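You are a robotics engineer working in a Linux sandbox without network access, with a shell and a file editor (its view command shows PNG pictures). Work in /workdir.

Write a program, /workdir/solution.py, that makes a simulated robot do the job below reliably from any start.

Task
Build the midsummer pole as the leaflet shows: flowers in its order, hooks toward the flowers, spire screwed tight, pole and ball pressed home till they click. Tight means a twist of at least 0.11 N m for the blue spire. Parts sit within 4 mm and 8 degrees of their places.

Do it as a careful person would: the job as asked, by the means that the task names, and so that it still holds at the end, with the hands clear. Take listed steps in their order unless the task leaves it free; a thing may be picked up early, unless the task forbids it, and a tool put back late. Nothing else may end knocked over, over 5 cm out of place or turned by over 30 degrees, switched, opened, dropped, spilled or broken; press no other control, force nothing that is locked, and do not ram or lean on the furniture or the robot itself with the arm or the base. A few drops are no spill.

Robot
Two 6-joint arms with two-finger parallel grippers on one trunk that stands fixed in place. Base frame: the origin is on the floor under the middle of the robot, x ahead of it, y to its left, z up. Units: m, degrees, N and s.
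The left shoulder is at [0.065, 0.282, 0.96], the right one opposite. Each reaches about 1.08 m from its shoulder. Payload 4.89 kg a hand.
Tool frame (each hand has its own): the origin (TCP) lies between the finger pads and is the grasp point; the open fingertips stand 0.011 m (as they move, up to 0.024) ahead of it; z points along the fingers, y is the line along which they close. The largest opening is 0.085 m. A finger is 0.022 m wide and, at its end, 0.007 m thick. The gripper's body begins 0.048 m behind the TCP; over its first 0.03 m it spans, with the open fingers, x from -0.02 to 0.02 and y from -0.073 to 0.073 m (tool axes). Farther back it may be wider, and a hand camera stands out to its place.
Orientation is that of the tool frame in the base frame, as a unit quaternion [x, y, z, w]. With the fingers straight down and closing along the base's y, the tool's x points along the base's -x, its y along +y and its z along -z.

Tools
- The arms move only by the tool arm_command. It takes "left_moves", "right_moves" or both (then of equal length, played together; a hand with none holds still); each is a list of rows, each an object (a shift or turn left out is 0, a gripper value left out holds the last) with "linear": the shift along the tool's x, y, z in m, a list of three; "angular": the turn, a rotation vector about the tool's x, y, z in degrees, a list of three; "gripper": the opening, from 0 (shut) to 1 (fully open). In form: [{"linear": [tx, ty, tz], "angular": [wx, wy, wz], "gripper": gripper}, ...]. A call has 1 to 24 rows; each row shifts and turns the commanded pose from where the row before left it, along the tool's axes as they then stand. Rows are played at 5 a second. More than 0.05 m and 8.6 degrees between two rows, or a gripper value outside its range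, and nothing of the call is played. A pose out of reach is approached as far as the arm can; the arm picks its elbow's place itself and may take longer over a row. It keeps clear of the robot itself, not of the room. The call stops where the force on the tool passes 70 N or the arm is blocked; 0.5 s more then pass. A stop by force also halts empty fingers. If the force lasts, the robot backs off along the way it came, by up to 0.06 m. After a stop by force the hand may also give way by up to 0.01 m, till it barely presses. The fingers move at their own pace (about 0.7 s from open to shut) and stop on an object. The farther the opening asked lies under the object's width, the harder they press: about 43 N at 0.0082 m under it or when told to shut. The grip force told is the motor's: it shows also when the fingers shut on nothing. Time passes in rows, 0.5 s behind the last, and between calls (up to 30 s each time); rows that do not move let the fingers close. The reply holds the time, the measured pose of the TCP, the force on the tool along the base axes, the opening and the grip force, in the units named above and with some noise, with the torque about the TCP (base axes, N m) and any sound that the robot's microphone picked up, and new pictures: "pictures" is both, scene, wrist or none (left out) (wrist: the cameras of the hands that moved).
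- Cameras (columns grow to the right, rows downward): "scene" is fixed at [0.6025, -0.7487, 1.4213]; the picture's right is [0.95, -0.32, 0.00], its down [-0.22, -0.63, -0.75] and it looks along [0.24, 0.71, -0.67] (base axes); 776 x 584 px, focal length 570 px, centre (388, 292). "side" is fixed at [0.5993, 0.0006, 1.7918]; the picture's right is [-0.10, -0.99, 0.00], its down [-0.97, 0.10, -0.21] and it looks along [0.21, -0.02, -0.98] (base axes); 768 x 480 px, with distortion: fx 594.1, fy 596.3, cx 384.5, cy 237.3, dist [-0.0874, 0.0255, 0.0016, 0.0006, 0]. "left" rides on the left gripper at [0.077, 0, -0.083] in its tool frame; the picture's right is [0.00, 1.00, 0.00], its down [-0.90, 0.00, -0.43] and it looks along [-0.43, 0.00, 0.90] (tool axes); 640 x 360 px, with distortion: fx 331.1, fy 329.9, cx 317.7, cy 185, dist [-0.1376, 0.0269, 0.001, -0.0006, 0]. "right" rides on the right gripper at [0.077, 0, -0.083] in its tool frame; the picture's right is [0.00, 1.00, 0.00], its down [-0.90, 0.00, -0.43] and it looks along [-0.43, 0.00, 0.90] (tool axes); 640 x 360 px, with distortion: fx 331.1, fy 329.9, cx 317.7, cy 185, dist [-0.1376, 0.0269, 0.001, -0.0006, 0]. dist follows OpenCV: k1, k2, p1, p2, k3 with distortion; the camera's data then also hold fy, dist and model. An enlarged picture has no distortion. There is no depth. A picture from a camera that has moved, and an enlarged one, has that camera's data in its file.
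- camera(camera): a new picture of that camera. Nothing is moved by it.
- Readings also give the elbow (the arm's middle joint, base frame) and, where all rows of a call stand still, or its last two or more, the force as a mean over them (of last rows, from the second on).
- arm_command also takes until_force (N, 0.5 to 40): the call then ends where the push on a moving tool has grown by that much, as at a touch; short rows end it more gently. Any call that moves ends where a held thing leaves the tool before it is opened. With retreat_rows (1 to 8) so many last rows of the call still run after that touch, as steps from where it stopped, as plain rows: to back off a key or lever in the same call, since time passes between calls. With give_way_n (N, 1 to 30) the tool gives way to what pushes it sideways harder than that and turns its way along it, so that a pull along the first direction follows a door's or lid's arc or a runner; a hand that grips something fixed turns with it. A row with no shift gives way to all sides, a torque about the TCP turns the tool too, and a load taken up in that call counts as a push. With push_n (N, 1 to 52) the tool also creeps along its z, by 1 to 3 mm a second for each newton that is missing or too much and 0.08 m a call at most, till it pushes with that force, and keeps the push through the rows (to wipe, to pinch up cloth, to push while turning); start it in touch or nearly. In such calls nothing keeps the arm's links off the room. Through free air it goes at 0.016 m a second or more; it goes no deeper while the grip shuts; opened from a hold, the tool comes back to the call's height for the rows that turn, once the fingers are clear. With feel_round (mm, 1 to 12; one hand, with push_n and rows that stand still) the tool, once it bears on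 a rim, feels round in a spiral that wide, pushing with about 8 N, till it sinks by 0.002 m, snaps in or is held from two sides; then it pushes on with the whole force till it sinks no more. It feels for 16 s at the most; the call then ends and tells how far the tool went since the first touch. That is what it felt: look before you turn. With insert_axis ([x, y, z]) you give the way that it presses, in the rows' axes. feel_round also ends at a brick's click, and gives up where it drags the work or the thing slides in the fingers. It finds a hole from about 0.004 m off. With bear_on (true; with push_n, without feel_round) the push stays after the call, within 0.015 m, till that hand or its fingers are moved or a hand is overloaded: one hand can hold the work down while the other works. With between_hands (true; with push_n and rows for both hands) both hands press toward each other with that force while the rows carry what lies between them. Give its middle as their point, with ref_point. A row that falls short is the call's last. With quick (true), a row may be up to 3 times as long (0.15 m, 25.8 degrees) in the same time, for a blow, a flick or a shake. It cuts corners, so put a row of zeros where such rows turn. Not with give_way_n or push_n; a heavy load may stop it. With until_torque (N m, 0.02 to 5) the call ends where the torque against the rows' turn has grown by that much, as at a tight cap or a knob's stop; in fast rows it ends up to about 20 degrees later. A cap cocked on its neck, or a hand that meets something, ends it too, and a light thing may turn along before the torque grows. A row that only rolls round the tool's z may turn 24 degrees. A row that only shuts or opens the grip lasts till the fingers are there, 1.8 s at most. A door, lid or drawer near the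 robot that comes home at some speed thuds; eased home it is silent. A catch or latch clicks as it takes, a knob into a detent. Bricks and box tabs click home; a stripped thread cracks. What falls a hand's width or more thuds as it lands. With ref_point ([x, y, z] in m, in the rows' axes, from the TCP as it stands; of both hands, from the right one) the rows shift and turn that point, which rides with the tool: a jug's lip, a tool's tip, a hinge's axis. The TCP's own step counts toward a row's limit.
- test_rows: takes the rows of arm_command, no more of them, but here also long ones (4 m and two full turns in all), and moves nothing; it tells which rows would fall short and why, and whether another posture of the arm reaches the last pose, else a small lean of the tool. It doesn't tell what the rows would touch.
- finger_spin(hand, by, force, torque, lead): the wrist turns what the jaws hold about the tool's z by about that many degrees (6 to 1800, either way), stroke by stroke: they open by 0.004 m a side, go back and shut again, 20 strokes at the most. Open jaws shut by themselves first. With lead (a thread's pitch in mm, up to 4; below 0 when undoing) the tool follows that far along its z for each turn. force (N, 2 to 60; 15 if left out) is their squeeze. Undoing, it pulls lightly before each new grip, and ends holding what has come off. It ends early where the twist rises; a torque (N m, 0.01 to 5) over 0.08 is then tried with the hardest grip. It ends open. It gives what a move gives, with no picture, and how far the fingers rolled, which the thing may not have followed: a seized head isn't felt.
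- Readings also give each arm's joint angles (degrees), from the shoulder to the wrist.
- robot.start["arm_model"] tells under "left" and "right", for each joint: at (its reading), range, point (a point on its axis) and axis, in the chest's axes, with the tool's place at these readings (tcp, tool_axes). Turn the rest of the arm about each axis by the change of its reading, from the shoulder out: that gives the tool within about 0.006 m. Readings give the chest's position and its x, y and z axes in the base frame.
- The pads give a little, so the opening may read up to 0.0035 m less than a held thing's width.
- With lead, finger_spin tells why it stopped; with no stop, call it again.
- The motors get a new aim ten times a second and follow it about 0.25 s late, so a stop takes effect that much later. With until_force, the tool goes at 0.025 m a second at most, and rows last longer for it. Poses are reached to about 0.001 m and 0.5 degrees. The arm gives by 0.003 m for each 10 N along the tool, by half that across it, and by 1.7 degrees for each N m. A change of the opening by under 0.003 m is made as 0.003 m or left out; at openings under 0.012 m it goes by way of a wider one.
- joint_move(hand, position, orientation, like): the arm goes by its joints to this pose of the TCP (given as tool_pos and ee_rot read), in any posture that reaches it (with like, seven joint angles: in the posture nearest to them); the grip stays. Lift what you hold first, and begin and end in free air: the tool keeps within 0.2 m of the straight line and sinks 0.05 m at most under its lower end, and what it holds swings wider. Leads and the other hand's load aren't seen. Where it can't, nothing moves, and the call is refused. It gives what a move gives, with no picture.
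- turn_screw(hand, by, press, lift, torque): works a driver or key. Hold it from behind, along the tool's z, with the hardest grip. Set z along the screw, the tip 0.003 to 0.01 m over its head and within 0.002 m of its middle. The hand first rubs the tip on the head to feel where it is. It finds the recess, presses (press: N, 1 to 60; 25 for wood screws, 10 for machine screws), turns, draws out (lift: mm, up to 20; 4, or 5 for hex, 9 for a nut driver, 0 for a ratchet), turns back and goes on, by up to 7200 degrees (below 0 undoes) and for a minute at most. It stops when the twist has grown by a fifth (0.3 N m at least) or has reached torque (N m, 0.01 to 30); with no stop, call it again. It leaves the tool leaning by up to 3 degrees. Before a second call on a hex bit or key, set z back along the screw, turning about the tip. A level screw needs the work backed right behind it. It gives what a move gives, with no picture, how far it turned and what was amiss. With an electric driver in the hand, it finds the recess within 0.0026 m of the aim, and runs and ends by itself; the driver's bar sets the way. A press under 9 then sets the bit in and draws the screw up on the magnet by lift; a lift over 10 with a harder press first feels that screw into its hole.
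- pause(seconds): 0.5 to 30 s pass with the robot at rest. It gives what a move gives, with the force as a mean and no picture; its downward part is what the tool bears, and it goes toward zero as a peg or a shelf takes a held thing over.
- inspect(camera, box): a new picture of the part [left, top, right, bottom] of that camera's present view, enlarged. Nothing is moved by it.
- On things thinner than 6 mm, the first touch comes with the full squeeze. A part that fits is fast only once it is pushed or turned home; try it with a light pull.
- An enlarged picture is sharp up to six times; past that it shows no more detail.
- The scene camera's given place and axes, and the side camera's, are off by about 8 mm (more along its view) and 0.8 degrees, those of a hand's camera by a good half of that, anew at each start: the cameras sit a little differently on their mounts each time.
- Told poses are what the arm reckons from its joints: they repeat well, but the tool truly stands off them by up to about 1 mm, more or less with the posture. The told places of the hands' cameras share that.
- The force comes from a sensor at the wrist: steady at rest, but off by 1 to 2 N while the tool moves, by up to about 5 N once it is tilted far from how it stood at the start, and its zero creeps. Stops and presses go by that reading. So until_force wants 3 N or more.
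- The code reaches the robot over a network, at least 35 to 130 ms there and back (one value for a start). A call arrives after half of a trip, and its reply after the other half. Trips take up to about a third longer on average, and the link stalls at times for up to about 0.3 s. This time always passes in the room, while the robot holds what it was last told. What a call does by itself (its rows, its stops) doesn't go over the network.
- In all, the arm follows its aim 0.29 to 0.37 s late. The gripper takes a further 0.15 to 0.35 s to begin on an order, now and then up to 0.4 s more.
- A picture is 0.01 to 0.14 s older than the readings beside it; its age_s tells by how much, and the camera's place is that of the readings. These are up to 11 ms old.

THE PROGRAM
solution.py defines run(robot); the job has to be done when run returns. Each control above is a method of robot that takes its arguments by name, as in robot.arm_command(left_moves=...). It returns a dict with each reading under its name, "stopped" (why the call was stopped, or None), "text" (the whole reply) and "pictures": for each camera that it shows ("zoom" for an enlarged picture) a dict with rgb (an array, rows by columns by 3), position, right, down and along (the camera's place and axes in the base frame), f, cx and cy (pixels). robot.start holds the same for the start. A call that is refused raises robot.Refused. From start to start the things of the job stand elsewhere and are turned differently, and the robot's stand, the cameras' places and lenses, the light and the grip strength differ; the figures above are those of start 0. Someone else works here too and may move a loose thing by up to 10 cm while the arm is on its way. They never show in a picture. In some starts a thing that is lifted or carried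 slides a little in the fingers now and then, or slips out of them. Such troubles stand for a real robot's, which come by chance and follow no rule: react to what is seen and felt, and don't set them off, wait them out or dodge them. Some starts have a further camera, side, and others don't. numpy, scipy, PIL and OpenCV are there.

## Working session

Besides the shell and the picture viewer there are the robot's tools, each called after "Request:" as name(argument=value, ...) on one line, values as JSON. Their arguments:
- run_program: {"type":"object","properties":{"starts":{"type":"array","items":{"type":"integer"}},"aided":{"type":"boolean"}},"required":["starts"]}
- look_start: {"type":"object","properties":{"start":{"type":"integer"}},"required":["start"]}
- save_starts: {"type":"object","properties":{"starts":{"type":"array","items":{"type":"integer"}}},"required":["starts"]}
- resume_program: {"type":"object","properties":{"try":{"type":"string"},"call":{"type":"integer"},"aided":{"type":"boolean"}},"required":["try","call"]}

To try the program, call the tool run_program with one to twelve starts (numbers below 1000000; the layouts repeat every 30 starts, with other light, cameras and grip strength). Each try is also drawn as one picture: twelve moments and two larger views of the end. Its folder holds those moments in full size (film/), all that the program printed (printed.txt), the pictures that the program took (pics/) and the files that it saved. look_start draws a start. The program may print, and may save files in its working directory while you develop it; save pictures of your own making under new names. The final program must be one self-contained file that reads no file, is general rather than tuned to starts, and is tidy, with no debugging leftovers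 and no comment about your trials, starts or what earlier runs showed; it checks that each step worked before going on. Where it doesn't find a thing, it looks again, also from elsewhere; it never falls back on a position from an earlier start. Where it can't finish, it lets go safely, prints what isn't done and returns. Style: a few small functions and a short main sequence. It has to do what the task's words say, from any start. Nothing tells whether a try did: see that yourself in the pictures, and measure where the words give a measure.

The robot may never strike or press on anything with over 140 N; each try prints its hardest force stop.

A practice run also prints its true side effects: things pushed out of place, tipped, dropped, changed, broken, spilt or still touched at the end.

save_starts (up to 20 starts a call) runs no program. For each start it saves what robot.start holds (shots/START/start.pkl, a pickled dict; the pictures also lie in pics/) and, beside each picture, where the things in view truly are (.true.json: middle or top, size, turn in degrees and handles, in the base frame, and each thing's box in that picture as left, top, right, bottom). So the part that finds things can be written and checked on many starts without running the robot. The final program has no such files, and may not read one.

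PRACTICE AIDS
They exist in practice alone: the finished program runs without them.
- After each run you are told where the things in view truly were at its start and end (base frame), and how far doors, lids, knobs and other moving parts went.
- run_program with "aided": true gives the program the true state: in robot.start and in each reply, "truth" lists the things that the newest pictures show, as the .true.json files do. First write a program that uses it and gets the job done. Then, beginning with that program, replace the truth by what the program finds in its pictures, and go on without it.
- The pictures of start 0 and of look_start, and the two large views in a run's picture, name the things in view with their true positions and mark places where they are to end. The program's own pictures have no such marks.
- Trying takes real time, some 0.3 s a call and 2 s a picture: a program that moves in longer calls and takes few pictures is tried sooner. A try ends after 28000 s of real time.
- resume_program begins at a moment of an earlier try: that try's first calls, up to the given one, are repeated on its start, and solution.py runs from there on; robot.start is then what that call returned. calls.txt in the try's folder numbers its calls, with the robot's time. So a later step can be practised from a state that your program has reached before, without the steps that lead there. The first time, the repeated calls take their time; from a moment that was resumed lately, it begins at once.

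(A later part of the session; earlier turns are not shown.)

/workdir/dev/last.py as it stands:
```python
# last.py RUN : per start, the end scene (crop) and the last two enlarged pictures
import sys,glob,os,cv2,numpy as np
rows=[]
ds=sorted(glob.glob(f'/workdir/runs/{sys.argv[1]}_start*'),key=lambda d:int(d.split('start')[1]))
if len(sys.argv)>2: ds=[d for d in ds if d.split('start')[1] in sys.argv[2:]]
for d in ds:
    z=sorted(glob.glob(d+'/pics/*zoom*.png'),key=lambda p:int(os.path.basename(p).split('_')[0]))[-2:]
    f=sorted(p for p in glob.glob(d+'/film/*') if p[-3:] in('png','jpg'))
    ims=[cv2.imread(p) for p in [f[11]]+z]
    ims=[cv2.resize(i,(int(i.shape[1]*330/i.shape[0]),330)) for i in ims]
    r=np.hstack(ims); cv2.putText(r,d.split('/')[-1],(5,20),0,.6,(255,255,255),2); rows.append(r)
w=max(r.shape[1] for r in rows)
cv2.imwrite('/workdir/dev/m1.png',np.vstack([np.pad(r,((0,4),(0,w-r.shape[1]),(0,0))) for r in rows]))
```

View /workdir/dev/m1.png

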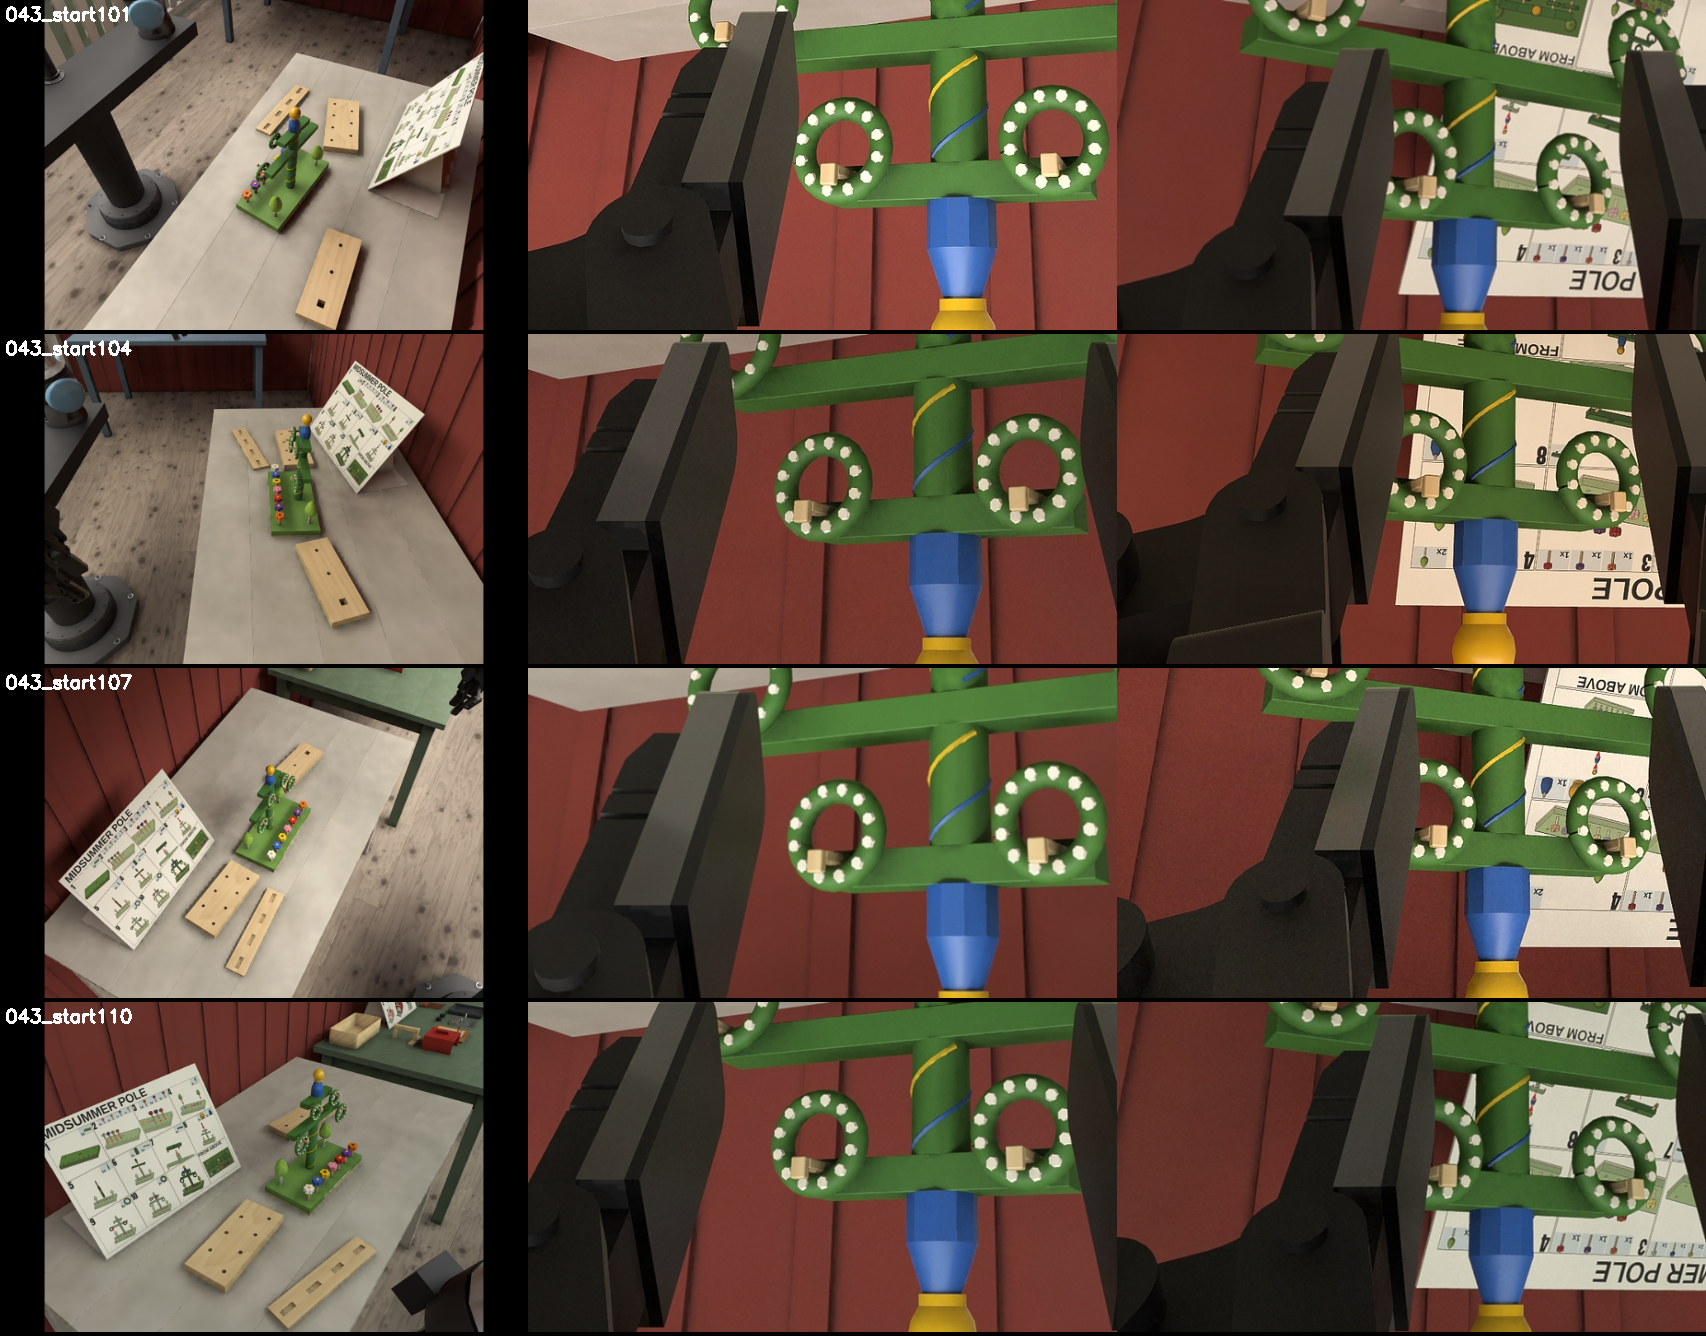

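Request:
run_program(starts=[113,116,119,122,125,128])

```text
start 113: the program ran to its end; ended at 3441 s after 1187 calls; force stops 0; side effects: none; picture: runs/044_start113/film.png
truly, at the start (base frame, m): pole foot middle [0.904, -0.039, 0.752], turned -102.0 degrees; long crossbar middle [0.735, -0.331, 0.747], turned -78.0 degrees; large wreath middle [0.736, 0.373, 0.771], turned -67.0 degrees; large wreath middle [0.765, 0.306, 0.771], turned -67.0 degrees; short crossbar middle [0.835, -0.278, 0.747], turned -78.0 degrees; small wreath middle [0.794, 0.24, 0.766], turned -67.0 degrees; small wreath middle [0.822, 0.174, 0.766], turned -67.0 degrees; pole sleeve middle [0.839, -0.385, 0.763], turned -82.0 degrees; white flower middle [0.9, 0.18, 0.775], turned -95.0 degrees; blue flower middle [0.965, 0.262, 0.775], turned -95.0 degrees; yellow flower middle [0.914, 0.354, 0.775], turned -95.0 degrees; pink flower middle [0.96, 0.204, 0.775], turned -95.0 degrees; red flower middle [0.905, 0.238, 0.775], turned -95.0 degrees; purple flower middle [0.91, 0.296, 0.775], turned -95.0 degrees; orange flower middle [0.97, 0.32, 0.775], turned -95.0 degrees; little birch middle [0.943, -0.284, 0.796], turned -93.0 degrees
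truly, at the end (base frame, m): pole foot middle [0.909, -0.04, 0.752], turned -111.0 degrees; long crossbar middle [0.914, -0.041, 0.915], turned -111.0 degrees; large wreath middle [0.872, -0.123, 0.898], turned -111.0 degrees; large wreath middle [0.942, 0.047, 0.898], turned -116.0 degrees; short crossbar middle [0.914, -0.042, 0.975], turned -112.0 degrees; small wreath middle [0.928, -0.002, 0.963], turned -112.0 degrees; small wreath middle [0.918, 0.002, 0.963], turned -112.0 degrees; pole sleeve middle [0.927, -0.047, 0.945], turned -71.0 degrees; white flower middle [0.905, 0.08, 0.775], turned -112.0 degrees; blue flower middle [0.894, 0.046, 0.775], turned -54.0 degrees; yellow flower middle [0.88, 0.011, 0.775], turned -170.0 degrees; pink flower middle [0.867, -0.024, 0.775], turned -169.0 degrees; red flower middle [0.854, -0.058, 0.775], turned -171.0 degrees; purple flower middle [0.841, -0.094, 0.775], turned -171.0 degrees; orange flower middle [0.828, -0.128, 0.775], turned -172.0 degrees; little birch middle [0.985, 0.04, 0.796], turned -87.0 degrees
Trouble: the purple flower is not in its place.
Trouble: the small left wreath is not in its place.
Trouble: there is no way to take the small right wreath.
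Trouble: there is no way to take the small right wreath.
Stopped: the small right wreath is not found. Not done: small right wreath

start 116: the program ran to its end; ended at 998 s after 547 calls; force stops 0; side effects: none; picture: runs/044_start116/film.png
truly, at the start (base frame, m): pole foot middle [0.839, -0.054, 0.752], turned -92.0 degrees; long crossbar middle [0.721, -0.36, 0.747], turned -97.0 degrees; large wreath middle [0.684, 0.377, 0.771], turned -80.0 degrees; large wreath middle [0.696, 0.306, 0.771], turned -80.0 degrees; short crossbar middle [0.831, -0.272, 0.747], turned -82.0 degrees; small wreath middle [0.709, 0.235, 0.766], turned -80.0 degrees; small wreath middle [0.721, 0.164, 0.766], turned -80.0 degrees; pole sleeve middle [0.803, -0.387, 0.763], turned -107.0 degrees; white flower middle [0.844, 0.15, 0.775], turned -87.0 degrees; blue flower middle [0.897, 0.24, 0.775], turned -87.0 degrees; yellow flower middle [0.835, 0.324, 0.775], turned -87.0 degrees; pink flower middle [0.9, 0.182, 0.775], turned -87.0 degrees; red flower middle [0.841, 0.208, 0.775], turned -87.0 degrees; purple flower middle [0.838, 0.266, 0.775], turned -87.0 degrees; orange flower middle [0.894, 0.298, 0.775], turned -87.0 degrees; little birch middle [0.952, -0.276, 0.796], turned -81.0 degrees
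truly, at the end (base frame, m): pole foot middle [0.847, -0.057, 0.752], turned -95.0 degrees; long crossbar middle [0.852, -0.058, 0.915], turned -95.0 degrees; large wreath middle [0.85, 0.035, 0.898], turned -97.0 degrees; large wreath middle [0.834, -0.148, 0.898], turned -96.0 degrees; short crossbar middle [0.852, -0.057, 0.975], turned -96.0 degrees; small wreath middle [0.846, -0.014, 0.963], turned -97.0 degrees; small wreath middle [0.836, -0.098, 0.964], turned -98.0 degrees; pole sleeve middle [0.866, -0.059, 0.945], turned -83.0 degrees; white flower middle [0.811, 0.057, 0.775], turned -94.0 degrees; blue flower middle [0.808, 0.021, 0.775], turned -155.0 degrees; yellow flower middle [0.805, -0.016, 0.775], turned -156.0 degrees; pink flower middle [0.802, -0.053, 0.775], turned -155.0 degrees; red flower middle [0.799, -0.09, 0.775], turned -157.0 degrees; purple flower middle [0.795, -0.126, 0.775], turned -154.0 degrees; orange flower middle [0.792, -0.163, 0.775], turned -158.0 degrees; little birch middle [0.896, 0.045, 0.796], turned -53.0 degrees

start 119: the program ran to its end; ended at 1032 s after 578 calls; force stops 0; side effects: none; picture: runs/044_start119/film.png
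truly, at the start (base frame, m): pole foot middle [0.864, -0.059, 0.752], turned -84.0 degrees; long crossbar middle [0.742, -0.341, 0.747], turned -97.0 degrees; large wreath middle [0.672, 0.352, 0.771], turned -78.0 degrees; large wreath middle [0.686, 0.281, 0.771], turned -78.0 degrees; short crossbar middle [0.829, -0.277, 0.747], turned -84.0 degrees; small wreath middle [0.701, 0.211, 0.766], turned -78.0 degrees; small wreath middle [0.716, 0.14, 0.766], turned -78.0 degrees; pole sleeve middle [0.849, -0.371, 0.763], turned -90.0 degrees; white flower middle [0.818, 0.206, 0.775], turned -104.0 degrees; blue flower middle [0.895, 0.277, 0.775], turned -104.0 degrees; yellow flower middle [0.859, 0.375, 0.775], turned -104.0 degrees; pink flower middle [0.881, 0.22, 0.775], turned -104.0 degrees; red flower middle [0.832, 0.262, 0.775], turned -104.0 degrees; purple flower middle [0.846, 0.319, 0.775], turned -104.0 degrees; orange flower middle [0.909, 0.333, 0.775], turned -104.0 degrees; little birch middle [0.966, -0.259, 0.796], turned -97.0 degrees
truly, at the end (base frame, m): pole foot middle [0.869, -0.059, 0.752], turned -87.0 degrees; long crossbar middle [0.874, -0.059, 0.915], turned -87.0 degrees; large wreath middle [0.869, -0.151, 0.898], turned -88.0 degrees; large wreath middle [0.86, 0.032, 0.898], turned -88.0 degrees; short crossbar middle [0.873, -0.059, 0.975], turned -87.0 degrees; small wreath middle [0.862, -0.018, 0.963], turned -87.0 degrees; small wreath middle [0.865, -0.102, 0.963], turned -86.0 degrees; pole sleeve middle [0.888, -0.058, 0.945], turned -62.0 degrees; white flower middle [0.817, 0.049, 0.775], turned -88.0 degrees; blue flower middle [0.819, 0.013, 0.775], turned -148.0 degrees; yellow flower middle [0.821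, -0.025, 0.775], turned 152.0 degrees; pink flower middle [0.823, -0.062, 0.775], turned -147.0 degrees; red flower middle [0.825, -0.098, 0.775], turned -147.0 degrees; purple flower middle [0.826, -0.135, 0.775], turned 152.0 degrees; orange flower middle [0.828, -0.172, 0.775], turned 151.0 degrees; little birch middle [0.913, -0.162, 0.796], turned -94.0 degrees

start 122: the program ran to its end; ended at 1099 s after 590 calls; force stops 0; side effects: none; picture: runs/044_start122/film.png
truly, at the start (base frame, m): pole foot middle [0.862, -0.056, 0.752], turned -99.0 degrees; long crossbar middle [0.67, -0.333, 0.747], turned -81.0 degrees; large wreath middle [0.7, 0.373, 0.771], turned -99.0 degrees; large wreath middle [0.689, 0.302, 0.771], turned -99.0 degrees; short crossbar middle [0.843, -0.28, 0.747], turned -112.0 degrees; small wreath middle [0.678, 0.231, 0.766], turned -99.0 degrees; small wreath middle [0.667, 0.16, 0.766], turned -99.0 degrees; pole sleeve middle [0.801, -0.438, 0.763], turned -112.0 degrees; white flower middle [0.818, 0.191, 0.775], turned -93.0 degrees; blue flower middle [0.88, 0.275, 0.775], turned -93.0 degrees; yellow flower middle [0.826, 0.365, 0.775], turned -93.0 degrees; pink flower middle [0.877, 0.217, 0.775], turned -93.0 degrees; red flower middle [0.821, 0.249, 0.775], turned -93.0 degrees; purple flower middle [0.824, 0.307, 0.775], turned -93.0 degrees; orange flower middle [0.883, 0.333, 0.775], turned -93.0 degrees; little birch middle [0.96, -0.263, 0.796], turned -84.0 degrees
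truly, at the end (base frame, m): pole foot middle [0.87, -0.06, 0.752], turned -102.0 degrees; long crossbar middle [0.874, -0.061, 0.915], turned -103.0 degrees; large wreath middle [0.885, 0.031, 0.898], turned -102.0 degrees; large wreath middle [0.844, -0.149, 0.898], turned -103.0 degrees; short crossbar middle [0.874, -0.06, 0.975], turned -104.0 degrees; small wreath middle [0.875, -0.017, 0.963], turned -103.0 degrees; small wreath middle [0.855, -0.099, 0.963], turned -104.0 degrees; pole sleeve middle [0.889, -0.064, 0.945], turned -82.0 degrees; white flower middle [0.849, 0.059, 0.775], turned -103.0 degrees; blue flower middle [0.841, 0.022, 0.775], turned -45.0 degrees; yellow flower middle [0.833, -0.014, 0.775], turned -164.0 degrees; pink flower middle [0.825, -0.05, 0.775], turned -162.0 degrees; red flower middle [0.817, -0.086, 0.775], turned -164.0 degrees; purple flower middle [0.809, -0.122, 0.775], turned -163.0 degrees; orange flower middle [0.801, -0.158, 0.775], turned -165.0 degrees; little birch middle [0.934, 0.03, 0.796], turned -69.0 degrees
Trouble: the fingers missed the short bar.

start 125: the program ran to its end; ended at 1149 s after 607 calls; force stops 0; side effects: none; picture: runs/044_start125/film.png
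truly, at the start (base frame, m): pole foot middle [0.888, -0.05, 0.752], turned -101.0 degrees; long crossbar middle [0.7, -0.314, 0.747], turned -86.0 degrees; large wreath middle [0.744, 0.35, 0.771], turned -100.0 degrees; large wreath middle [0.732, 0.279, 0.771], turned -100.0 degrees; short crossbar middle [0.789, -0.297, 0.747], turned -93.0 degrees; small wreath middle [0.72, 0.208, 0.766], turned -100.0 degrees; small wreath middle [0.708, 0.137, 0.766], turned -100.0 degrees; pole sleeve middle [0.879, -0.451, 0.763], turned -114.0 degrees; white flower middle [0.87, 0.186, 0.775], turned -88.0 degrees; blue flower middle [0.924, 0.275, 0.775], turned -88.0 degrees; yellow flower middle [0.862, 0.36, 0.775], turned -88.0 degrees; pink flower middle [0.926, 0.217, 0.775], turned -88.0 degrees; red flower middle [0.867, 0.244, 0.775], turned -88.0 degrees; purple flower middle [0.864, 0.302, 0.775], turned -88.0 degrees; orange flower middle [0.921, 0.333, 0.775], turned -88.0 degrees; little birch middle [0.969, -0.261, 0.796], turned -70.0 degrees
truly, at the end (base frame, m): pole foot middle [0.89, -0.05, 0.752], turned -102.0 degrees; long crossbar middle [0.895, -0.051, 0.915], turned -102.0 degrees; large wreath middle [0.906, 0.04, 0.899], turned -102.0 degrees; large wreath middle [0.866, -0.138, 0.898], turned -103.0 degrees; short crossbar middle [0.895, -0.05, 0.975], turned -103.0 degrees; small wreath middle [0.895, -0.007, 0.963], turned -103.0 degrees; small wreath middle [0.876, -0.089, 0.963], turned -104.0 degrees; pole sleeve middle [0.91, -0.055, 0.945], turned -83.0 degrees; white flower middle [0.868, 0.067, 0.775], turned -101.0 degrees; blue flower middle [0.86, 0.031, 0.775], turned -41.0 degrees; yellow flower middle [0.853, -0.005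, 0.775], turned -162.0 degrees; pink flower middle [0.846, -0.041, 0.775], turned -161.0 degrees; red flower middle [0.838, -0.077, 0.775], turned -163.0 degrees; purple flower middle [0.831, -0.114, 0.775], turned -161.0 degrees; orange flower middle [0.823, -0.15, 0.775], turned -162.0 degrees; little birch middle [0.951, 0.045, 0.796], turned -51.0 degrees
Trouble: the purple flower is not in its place.
Trouble: the orange flower is not in the hand.

start 128: the program ran to its end; ended at 976 s after 553 calls; force stops 0; side effects: none; picture: runs/044_start128/film.png
truly, at the start (base frame, m): pole foot middle [0.885, -0.045, 0.752], turned -97.0 degrees; long crossbar middle [0.721, -0.341, 0.747], turned -79.0 degrees; large wreath middle [0.701, 0.388, 0.771], turned -93.0 degrees; large wreath middle [0.697, 0.316, 0.771], turned -93.0 degrees; short crossbar middle [0.828, -0.27, 0.747], turned -79.0 degrees; small wreath middle [0.694, 0.244, 0.766], turned -93.0 degrees; small wreath middle [0.69, 0.172, 0.766], turned -93.0 degrees; pole sleeve middle [0.832, -0.436, 0.763], turned -85.0 degrees; white flower middle [0.828, 0.156, 0.775], turned -100.0 degrees; blue flower middle [0.9, 0.232, 0.775], turned -100.0 degrees; yellow flower middle [0.858, 0.327, 0.775], turned -100.0 degrees; pink flower middle [0.89, 0.174, 0.775], turned -100.0 degrees; red flower middle [0.838, 0.213, 0.775], turned -100.0 degrees; purple flower middle [0.848, 0.27, 0.775], turned -100.0 degrees; orange flower middle [0.91, 0.289, 0.775], turned -100.0 degrees; little birch middle [0.925, -0.26, 0.796], turned -90.0 degrees
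truly, at the end (base frame, m): pole foot middle [0.887, -0.045, 0.752], turned -97.0 degrees; long crossbar middle [0.892, -0.046, 0.915], turned -97.0 degrees; large wreath middle [0.87, -0.135, 0.898], turned -98.0 degrees; large wreath middle [0.894, 0.046, 0.898], turned -97.0 degrees; short crossbar middle [0.892, -0.046, 0.975], turned -99.0 degrees; small wreath middle [0.875, -0.085, 0.963], turned -99.0 degrees; small wreath middle [0.889, -0.003, 0.963], turned -99.0 degrees; pole sleeve middle [0.906, -0.049, 0.945], turned -62.0 degrees; white flower middle [0.855, 0.071, 0.775], turned -97.0 degrees; blue flower middle [0.851, 0.033, 0.775], turned -158.0 degrees; yellow flower middle [0.846, -0.002, 0.775], turned -157.0 degrees; pink flower middle [0.842, -0.04, 0.775], turned -156.0 degrees; red flower middle [0.837, -0.076, 0.775], turned -158.0 degrees; purple flower middle [0.833, -0.113, 0.775], turned -159.0 degrees; orange flower middle [0.827, -0.15, 0.775], turned -157.0 degrees; little birch middle [0.941, 0.054, 0.796], turned -68.0 degrees
```

```bash
cd /workdir; python dev/last.py 044 116 119 122 125 128; cat dev/mz.py; awk '{print $1,$2,$4}' runs/044_start113/calls.txt | grep -n inspect | awk '{printf "%s(%s) ", substr($1,index($1,":")+1), $2}' | cut -c1-2600
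```

```text
# mz.py RUN COLS n.. : montage of the program's own pictures of a clean run
import sys,glob,cv2,json,numpy as np
run,cols,*ns=sys.argv[1:]; cols=int(cols); ims=[]
for n in ns:
    f=f'/workdir/runs/{run}/pics/{int(n):03d}_zoom.png'; im=cv2.imread(f)[::-1,::-1].copy(); j=json.load(open(f[:-3]+'json'))
    cv2.putText(im,f"{n} {np.round(j['position'],2)}",(4,16),0,.55,(255,255,0),1); ims.append(im)
h=max(i.shape[0] for i in ims); w=max(i.shape[1] for i in ims); o=np.zeros(((len(ims)+cols-1)//cols*h,cols*w,3),np.uint8)
for k,i in enumerate(ims): o[k//cols*h:k//cols*h+i.shape[0],k%cols*w:k%cols*w+i.shape[1]]=i
cv2.imwrite('/workdir/dev/m1.png',o)
3(3.2) 6(6.5) 9(8.8) 12(12.0) 15(15.1) 18(17.4) 21(22.9) 26(29.7) 29(34.1) 32(39.2) 37(47.0) 40(51.4) 43(81.9) 52(95.5) 53(95.6) 58(104.3) 59(104.5) 62(108.1) 74(137.2) 75(137.4) 82(148.4) 83(148.6) 86(153.8) 96(176.6) 97(176.8) 102(185.9) 103(186.1) 106(191.5) 116(212.6) 117(212.7) 122(222.1) 123(222.2) 126(227.7) 136(248.8) 137(249.0) 142(257.9) 143(258.1) 146(264.0) 156(285.2) 157(285.3) 162(294.2) 163(294.4) 169(305.0) 179(323.5) 180(323.6) 185(332.9) 186(333.0) 189(338.2) 201(363.1) 202(363.2) 207(372.1) 208(372.3) 214(383.5) 223(402.4) 224(402.6) 229(411.7) 230(411.9) 233(416.9) 242(432.4) 243(432.5) 248(441.2) 249(441.4) 252(446.2) 255(449.3) 258(451.8) 269(476.8) 270(477.0) 279(496.9) 288(513.7) 289(513.9) 295(527.7) 296(527.9) 300(536.0) 311(559.9) 312(560.0) 318(571.7) 319(571.9) 323(579.1) 332(595.5) 333(595.7) 338(605.8) 339(606.0) 345(618.9) 354(636.6) 355(636.7) 437(860.2) 440(863.9) 449(882.3) 450(882.4) 458(899.6) 467(917.1) 468(917.3) 473(927.1) 474(927.3) 477(931.7) 489(956.6) 490(956.8) 495(965.8) 496(965.9) 499(970.4) 508(986.5) 509(986.7) 514(995.0) 515(995.2) 518(999.1) 521(1003.6) 524(1006.9) 527(1009.1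) 530(1012.4) 533(1016.6) 536(1018.9) 539(1052.7) 542(1056.5) 545(1059.8) 548(1080.1) 557(1097.7) 558(1097.9) 563(1106.5) 564(1106.7) 567(1110.5) 570(1113.6) 573(1115.9) 576(1119.2) 579(1122.4) 582(1124.9) 585(1158.7) 588(1162.6) 591(1165.9) 594(1197.8) 597(1201.7) 602(1208.9) 607(1244.8) 610(1248.5) 613(1251.8) 618(1289.3) 621(1293.2) 624(1296.5) 627(1329.0) 630(1332.7) 633(1336.0) 636(1364.7) 641(1374.1) 644(1379.3) 647(1414.1) 650(1418.2) 653(1421.6) 656(1425.9) 659(1430.0) 662(1433.3) 665(1465.7) 668(1469.4) 671(1472.4) 674(1502.8) 677(1506.3) 680(1511.4) 683(1537.1) 686(1540.8) 689(1544.1) 692(1572.6) 697(1581.8) 700(1586.9) 703(1621.9) 706(1625.6) 709(1628.9) 713(1663.1) 716(1667.0) 719(1670.3) 722(1689.7) 725(1692.7) 728(1695.0) 731(1698.1) 734(1701.3) 737(1703.6) 740(1737.4) 743(1741.3) 746(1744.6) 749(1777.0) 752(1780.9) 757(1788.1) 762(1825.5) 765(1829.2) 768(1832.5) 773(1868.3) 776(1872.2) 779(1875.5) 782(1908.8) 785(1912.5) 788(1915.8) 791(1940.0) 796(1949.4) 799(1954.6) 802(1987.8) 805(1991.1) 808(1993.3) 811(1996.4) 814(1999.5) 817(2001.7) 820(2035.5) 823(2039.4) 828(2046.6) 831(2075.7) 834(2079.6) 837(2082.8) 842(2120.9) 845(2124.7) 848(2127.9) 853(2162.7) 856(2166.4) 859(2169.7) 862(2200.7) 865(2204.3) 868(2209.4) 871(2244.5) 876(2252.8) 879(2256.2) 882(2291.2) 885(2294.5) 888(2296.7) 891(2299.6) 894(2302.9) 897(2305.2) 900(2339.0) 903(2342.8) 908(2350.0) 911(2377.6) 914(2381.5) 917(2384.8) 920(2418.4) 923(2422.3) 926
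```

View /workdir/dev/m1.png

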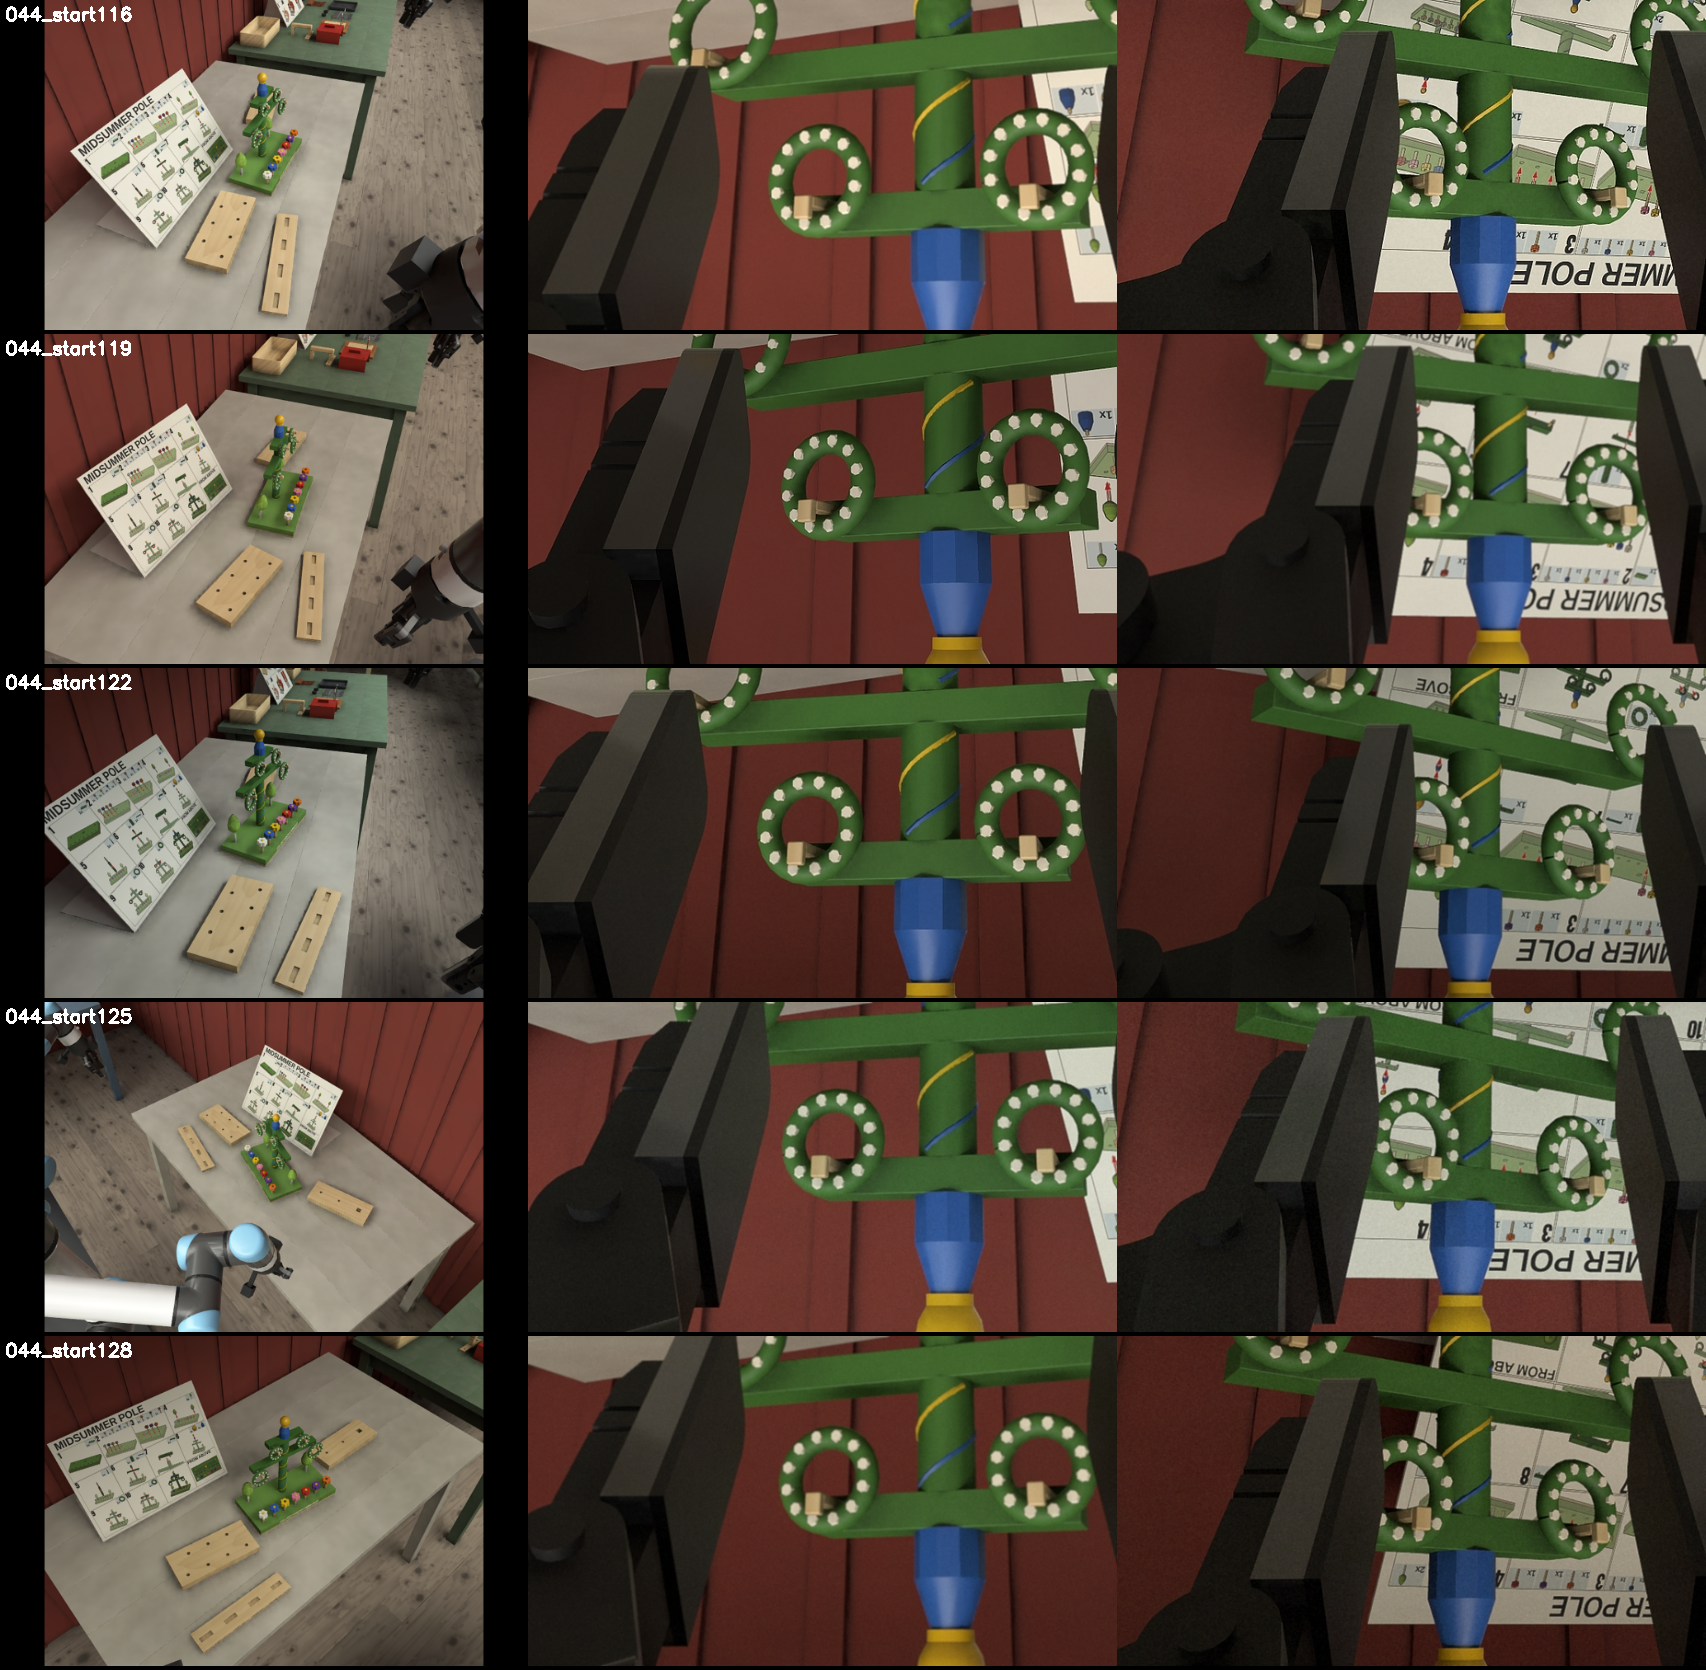

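```bash
cd /workdir; python dev/mz.py 044_start113 3 508 509 514 515 518 557 558 563 564; python - <<'E'
import cv2; i=cv2.imread('/workdir/dev/m1.png'); print(i.shape); cv2.imwrite('/workdir/dev/m1.png',cv2.resize(i,(1500,int(i.shape[0]*1500/i.shape[1])),interpolation=cv2.INTER_AREA))
E
```

```text
(1670, 1706, 3)[ WARN:0@0.010] global loadsave.cpp:275 findDecoder imread_('/workdir/runs/044_start113/pics/508_zoom.png'): can't open/read file: check file path/integrity
Traceback (most recent call last):
  File "/workdir/dev/mz.py", line 5, in <module>
    f=f'/workdir/runs/{run}/pics/{int(n):03d}_zoom.png'; im=cv2.imread(f)[::-1,::-1].copy(); j=json.load(open(f[:-3]+'json'))
                                                            ~~~~~~~~~~~~~^^^^^^^^^^^
TypeError: 'NoneType' object is not subscriptable
```

View /workdir/dev/m1.png

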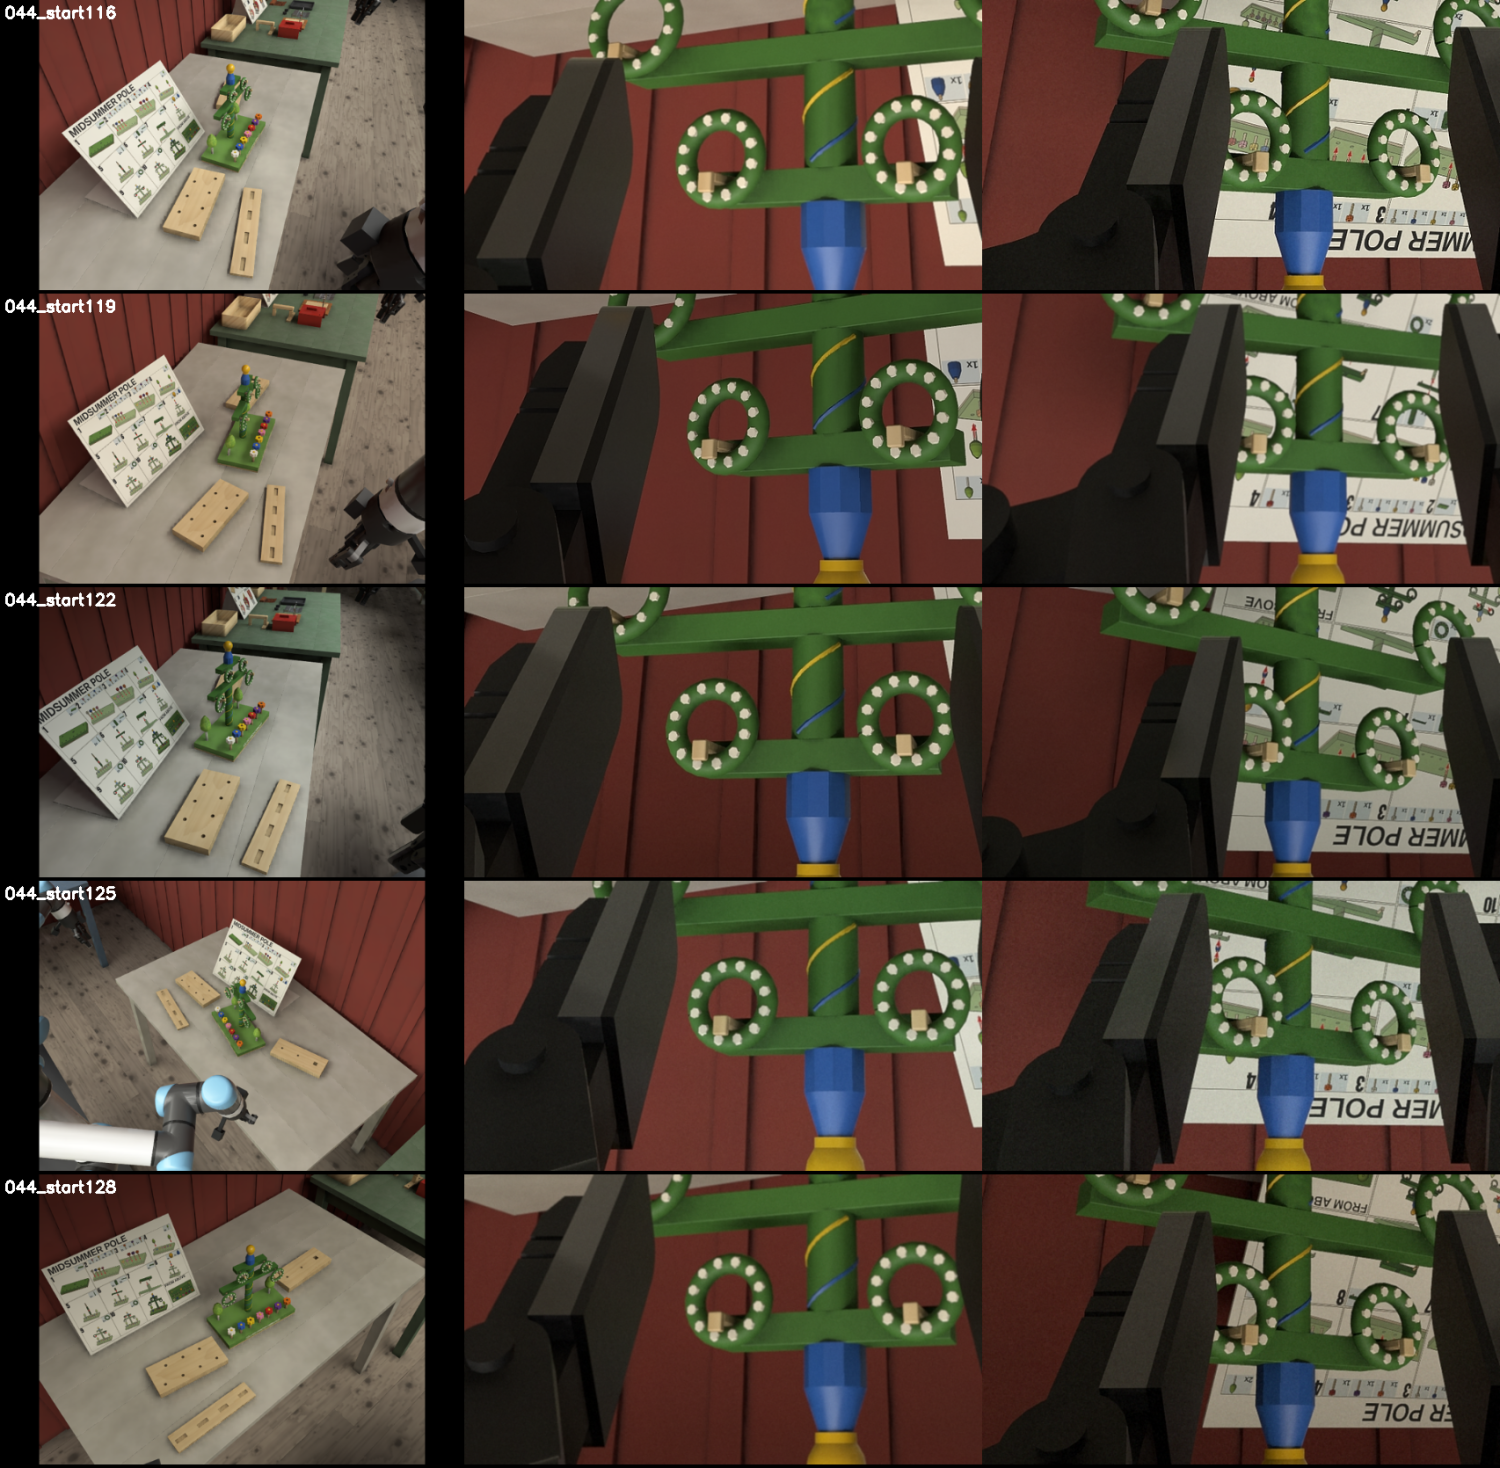

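```bash
cd /workdir; cat > dev/clean.py <<'E'
import glob,os
def files(run):
    ns=[int(l.split()[0]) for l in open(f'/workdir/runs/{run}/calls.txt') if 'inspect' in l]
    fs=sorted(glob.glob(f'/workdir/runs/{run}/pics/*_zoom.png'),key=lambda f:int(os.path.basename(f).split('_')[0]))
    assert len(ns)==len(fs),(len(ns),len(fs)); return dict(zip(ns,fs))
E
sed -i "s|f=f'/workdir/runs/{run}/pics/{int(n):03d}_zoom.png'|f=__import__('clean').files(run)[int(n)]|" dev/mz.py; python dev/mz.py 044_start113 3 508 509 514 515 518 563 && python - <<'E'
import cv2; i=cv2.imread('/workdir/dev/m1.png'); print(i.shape); cv2.imwrite('/workdir/dev/m1.png',cv2.resize(i,(1700,int(i.shape[0]*1700/i.shape[1])),interpolation=cv2.INTER_AREA))
E
```

```text
(716, 1920, 3)
```

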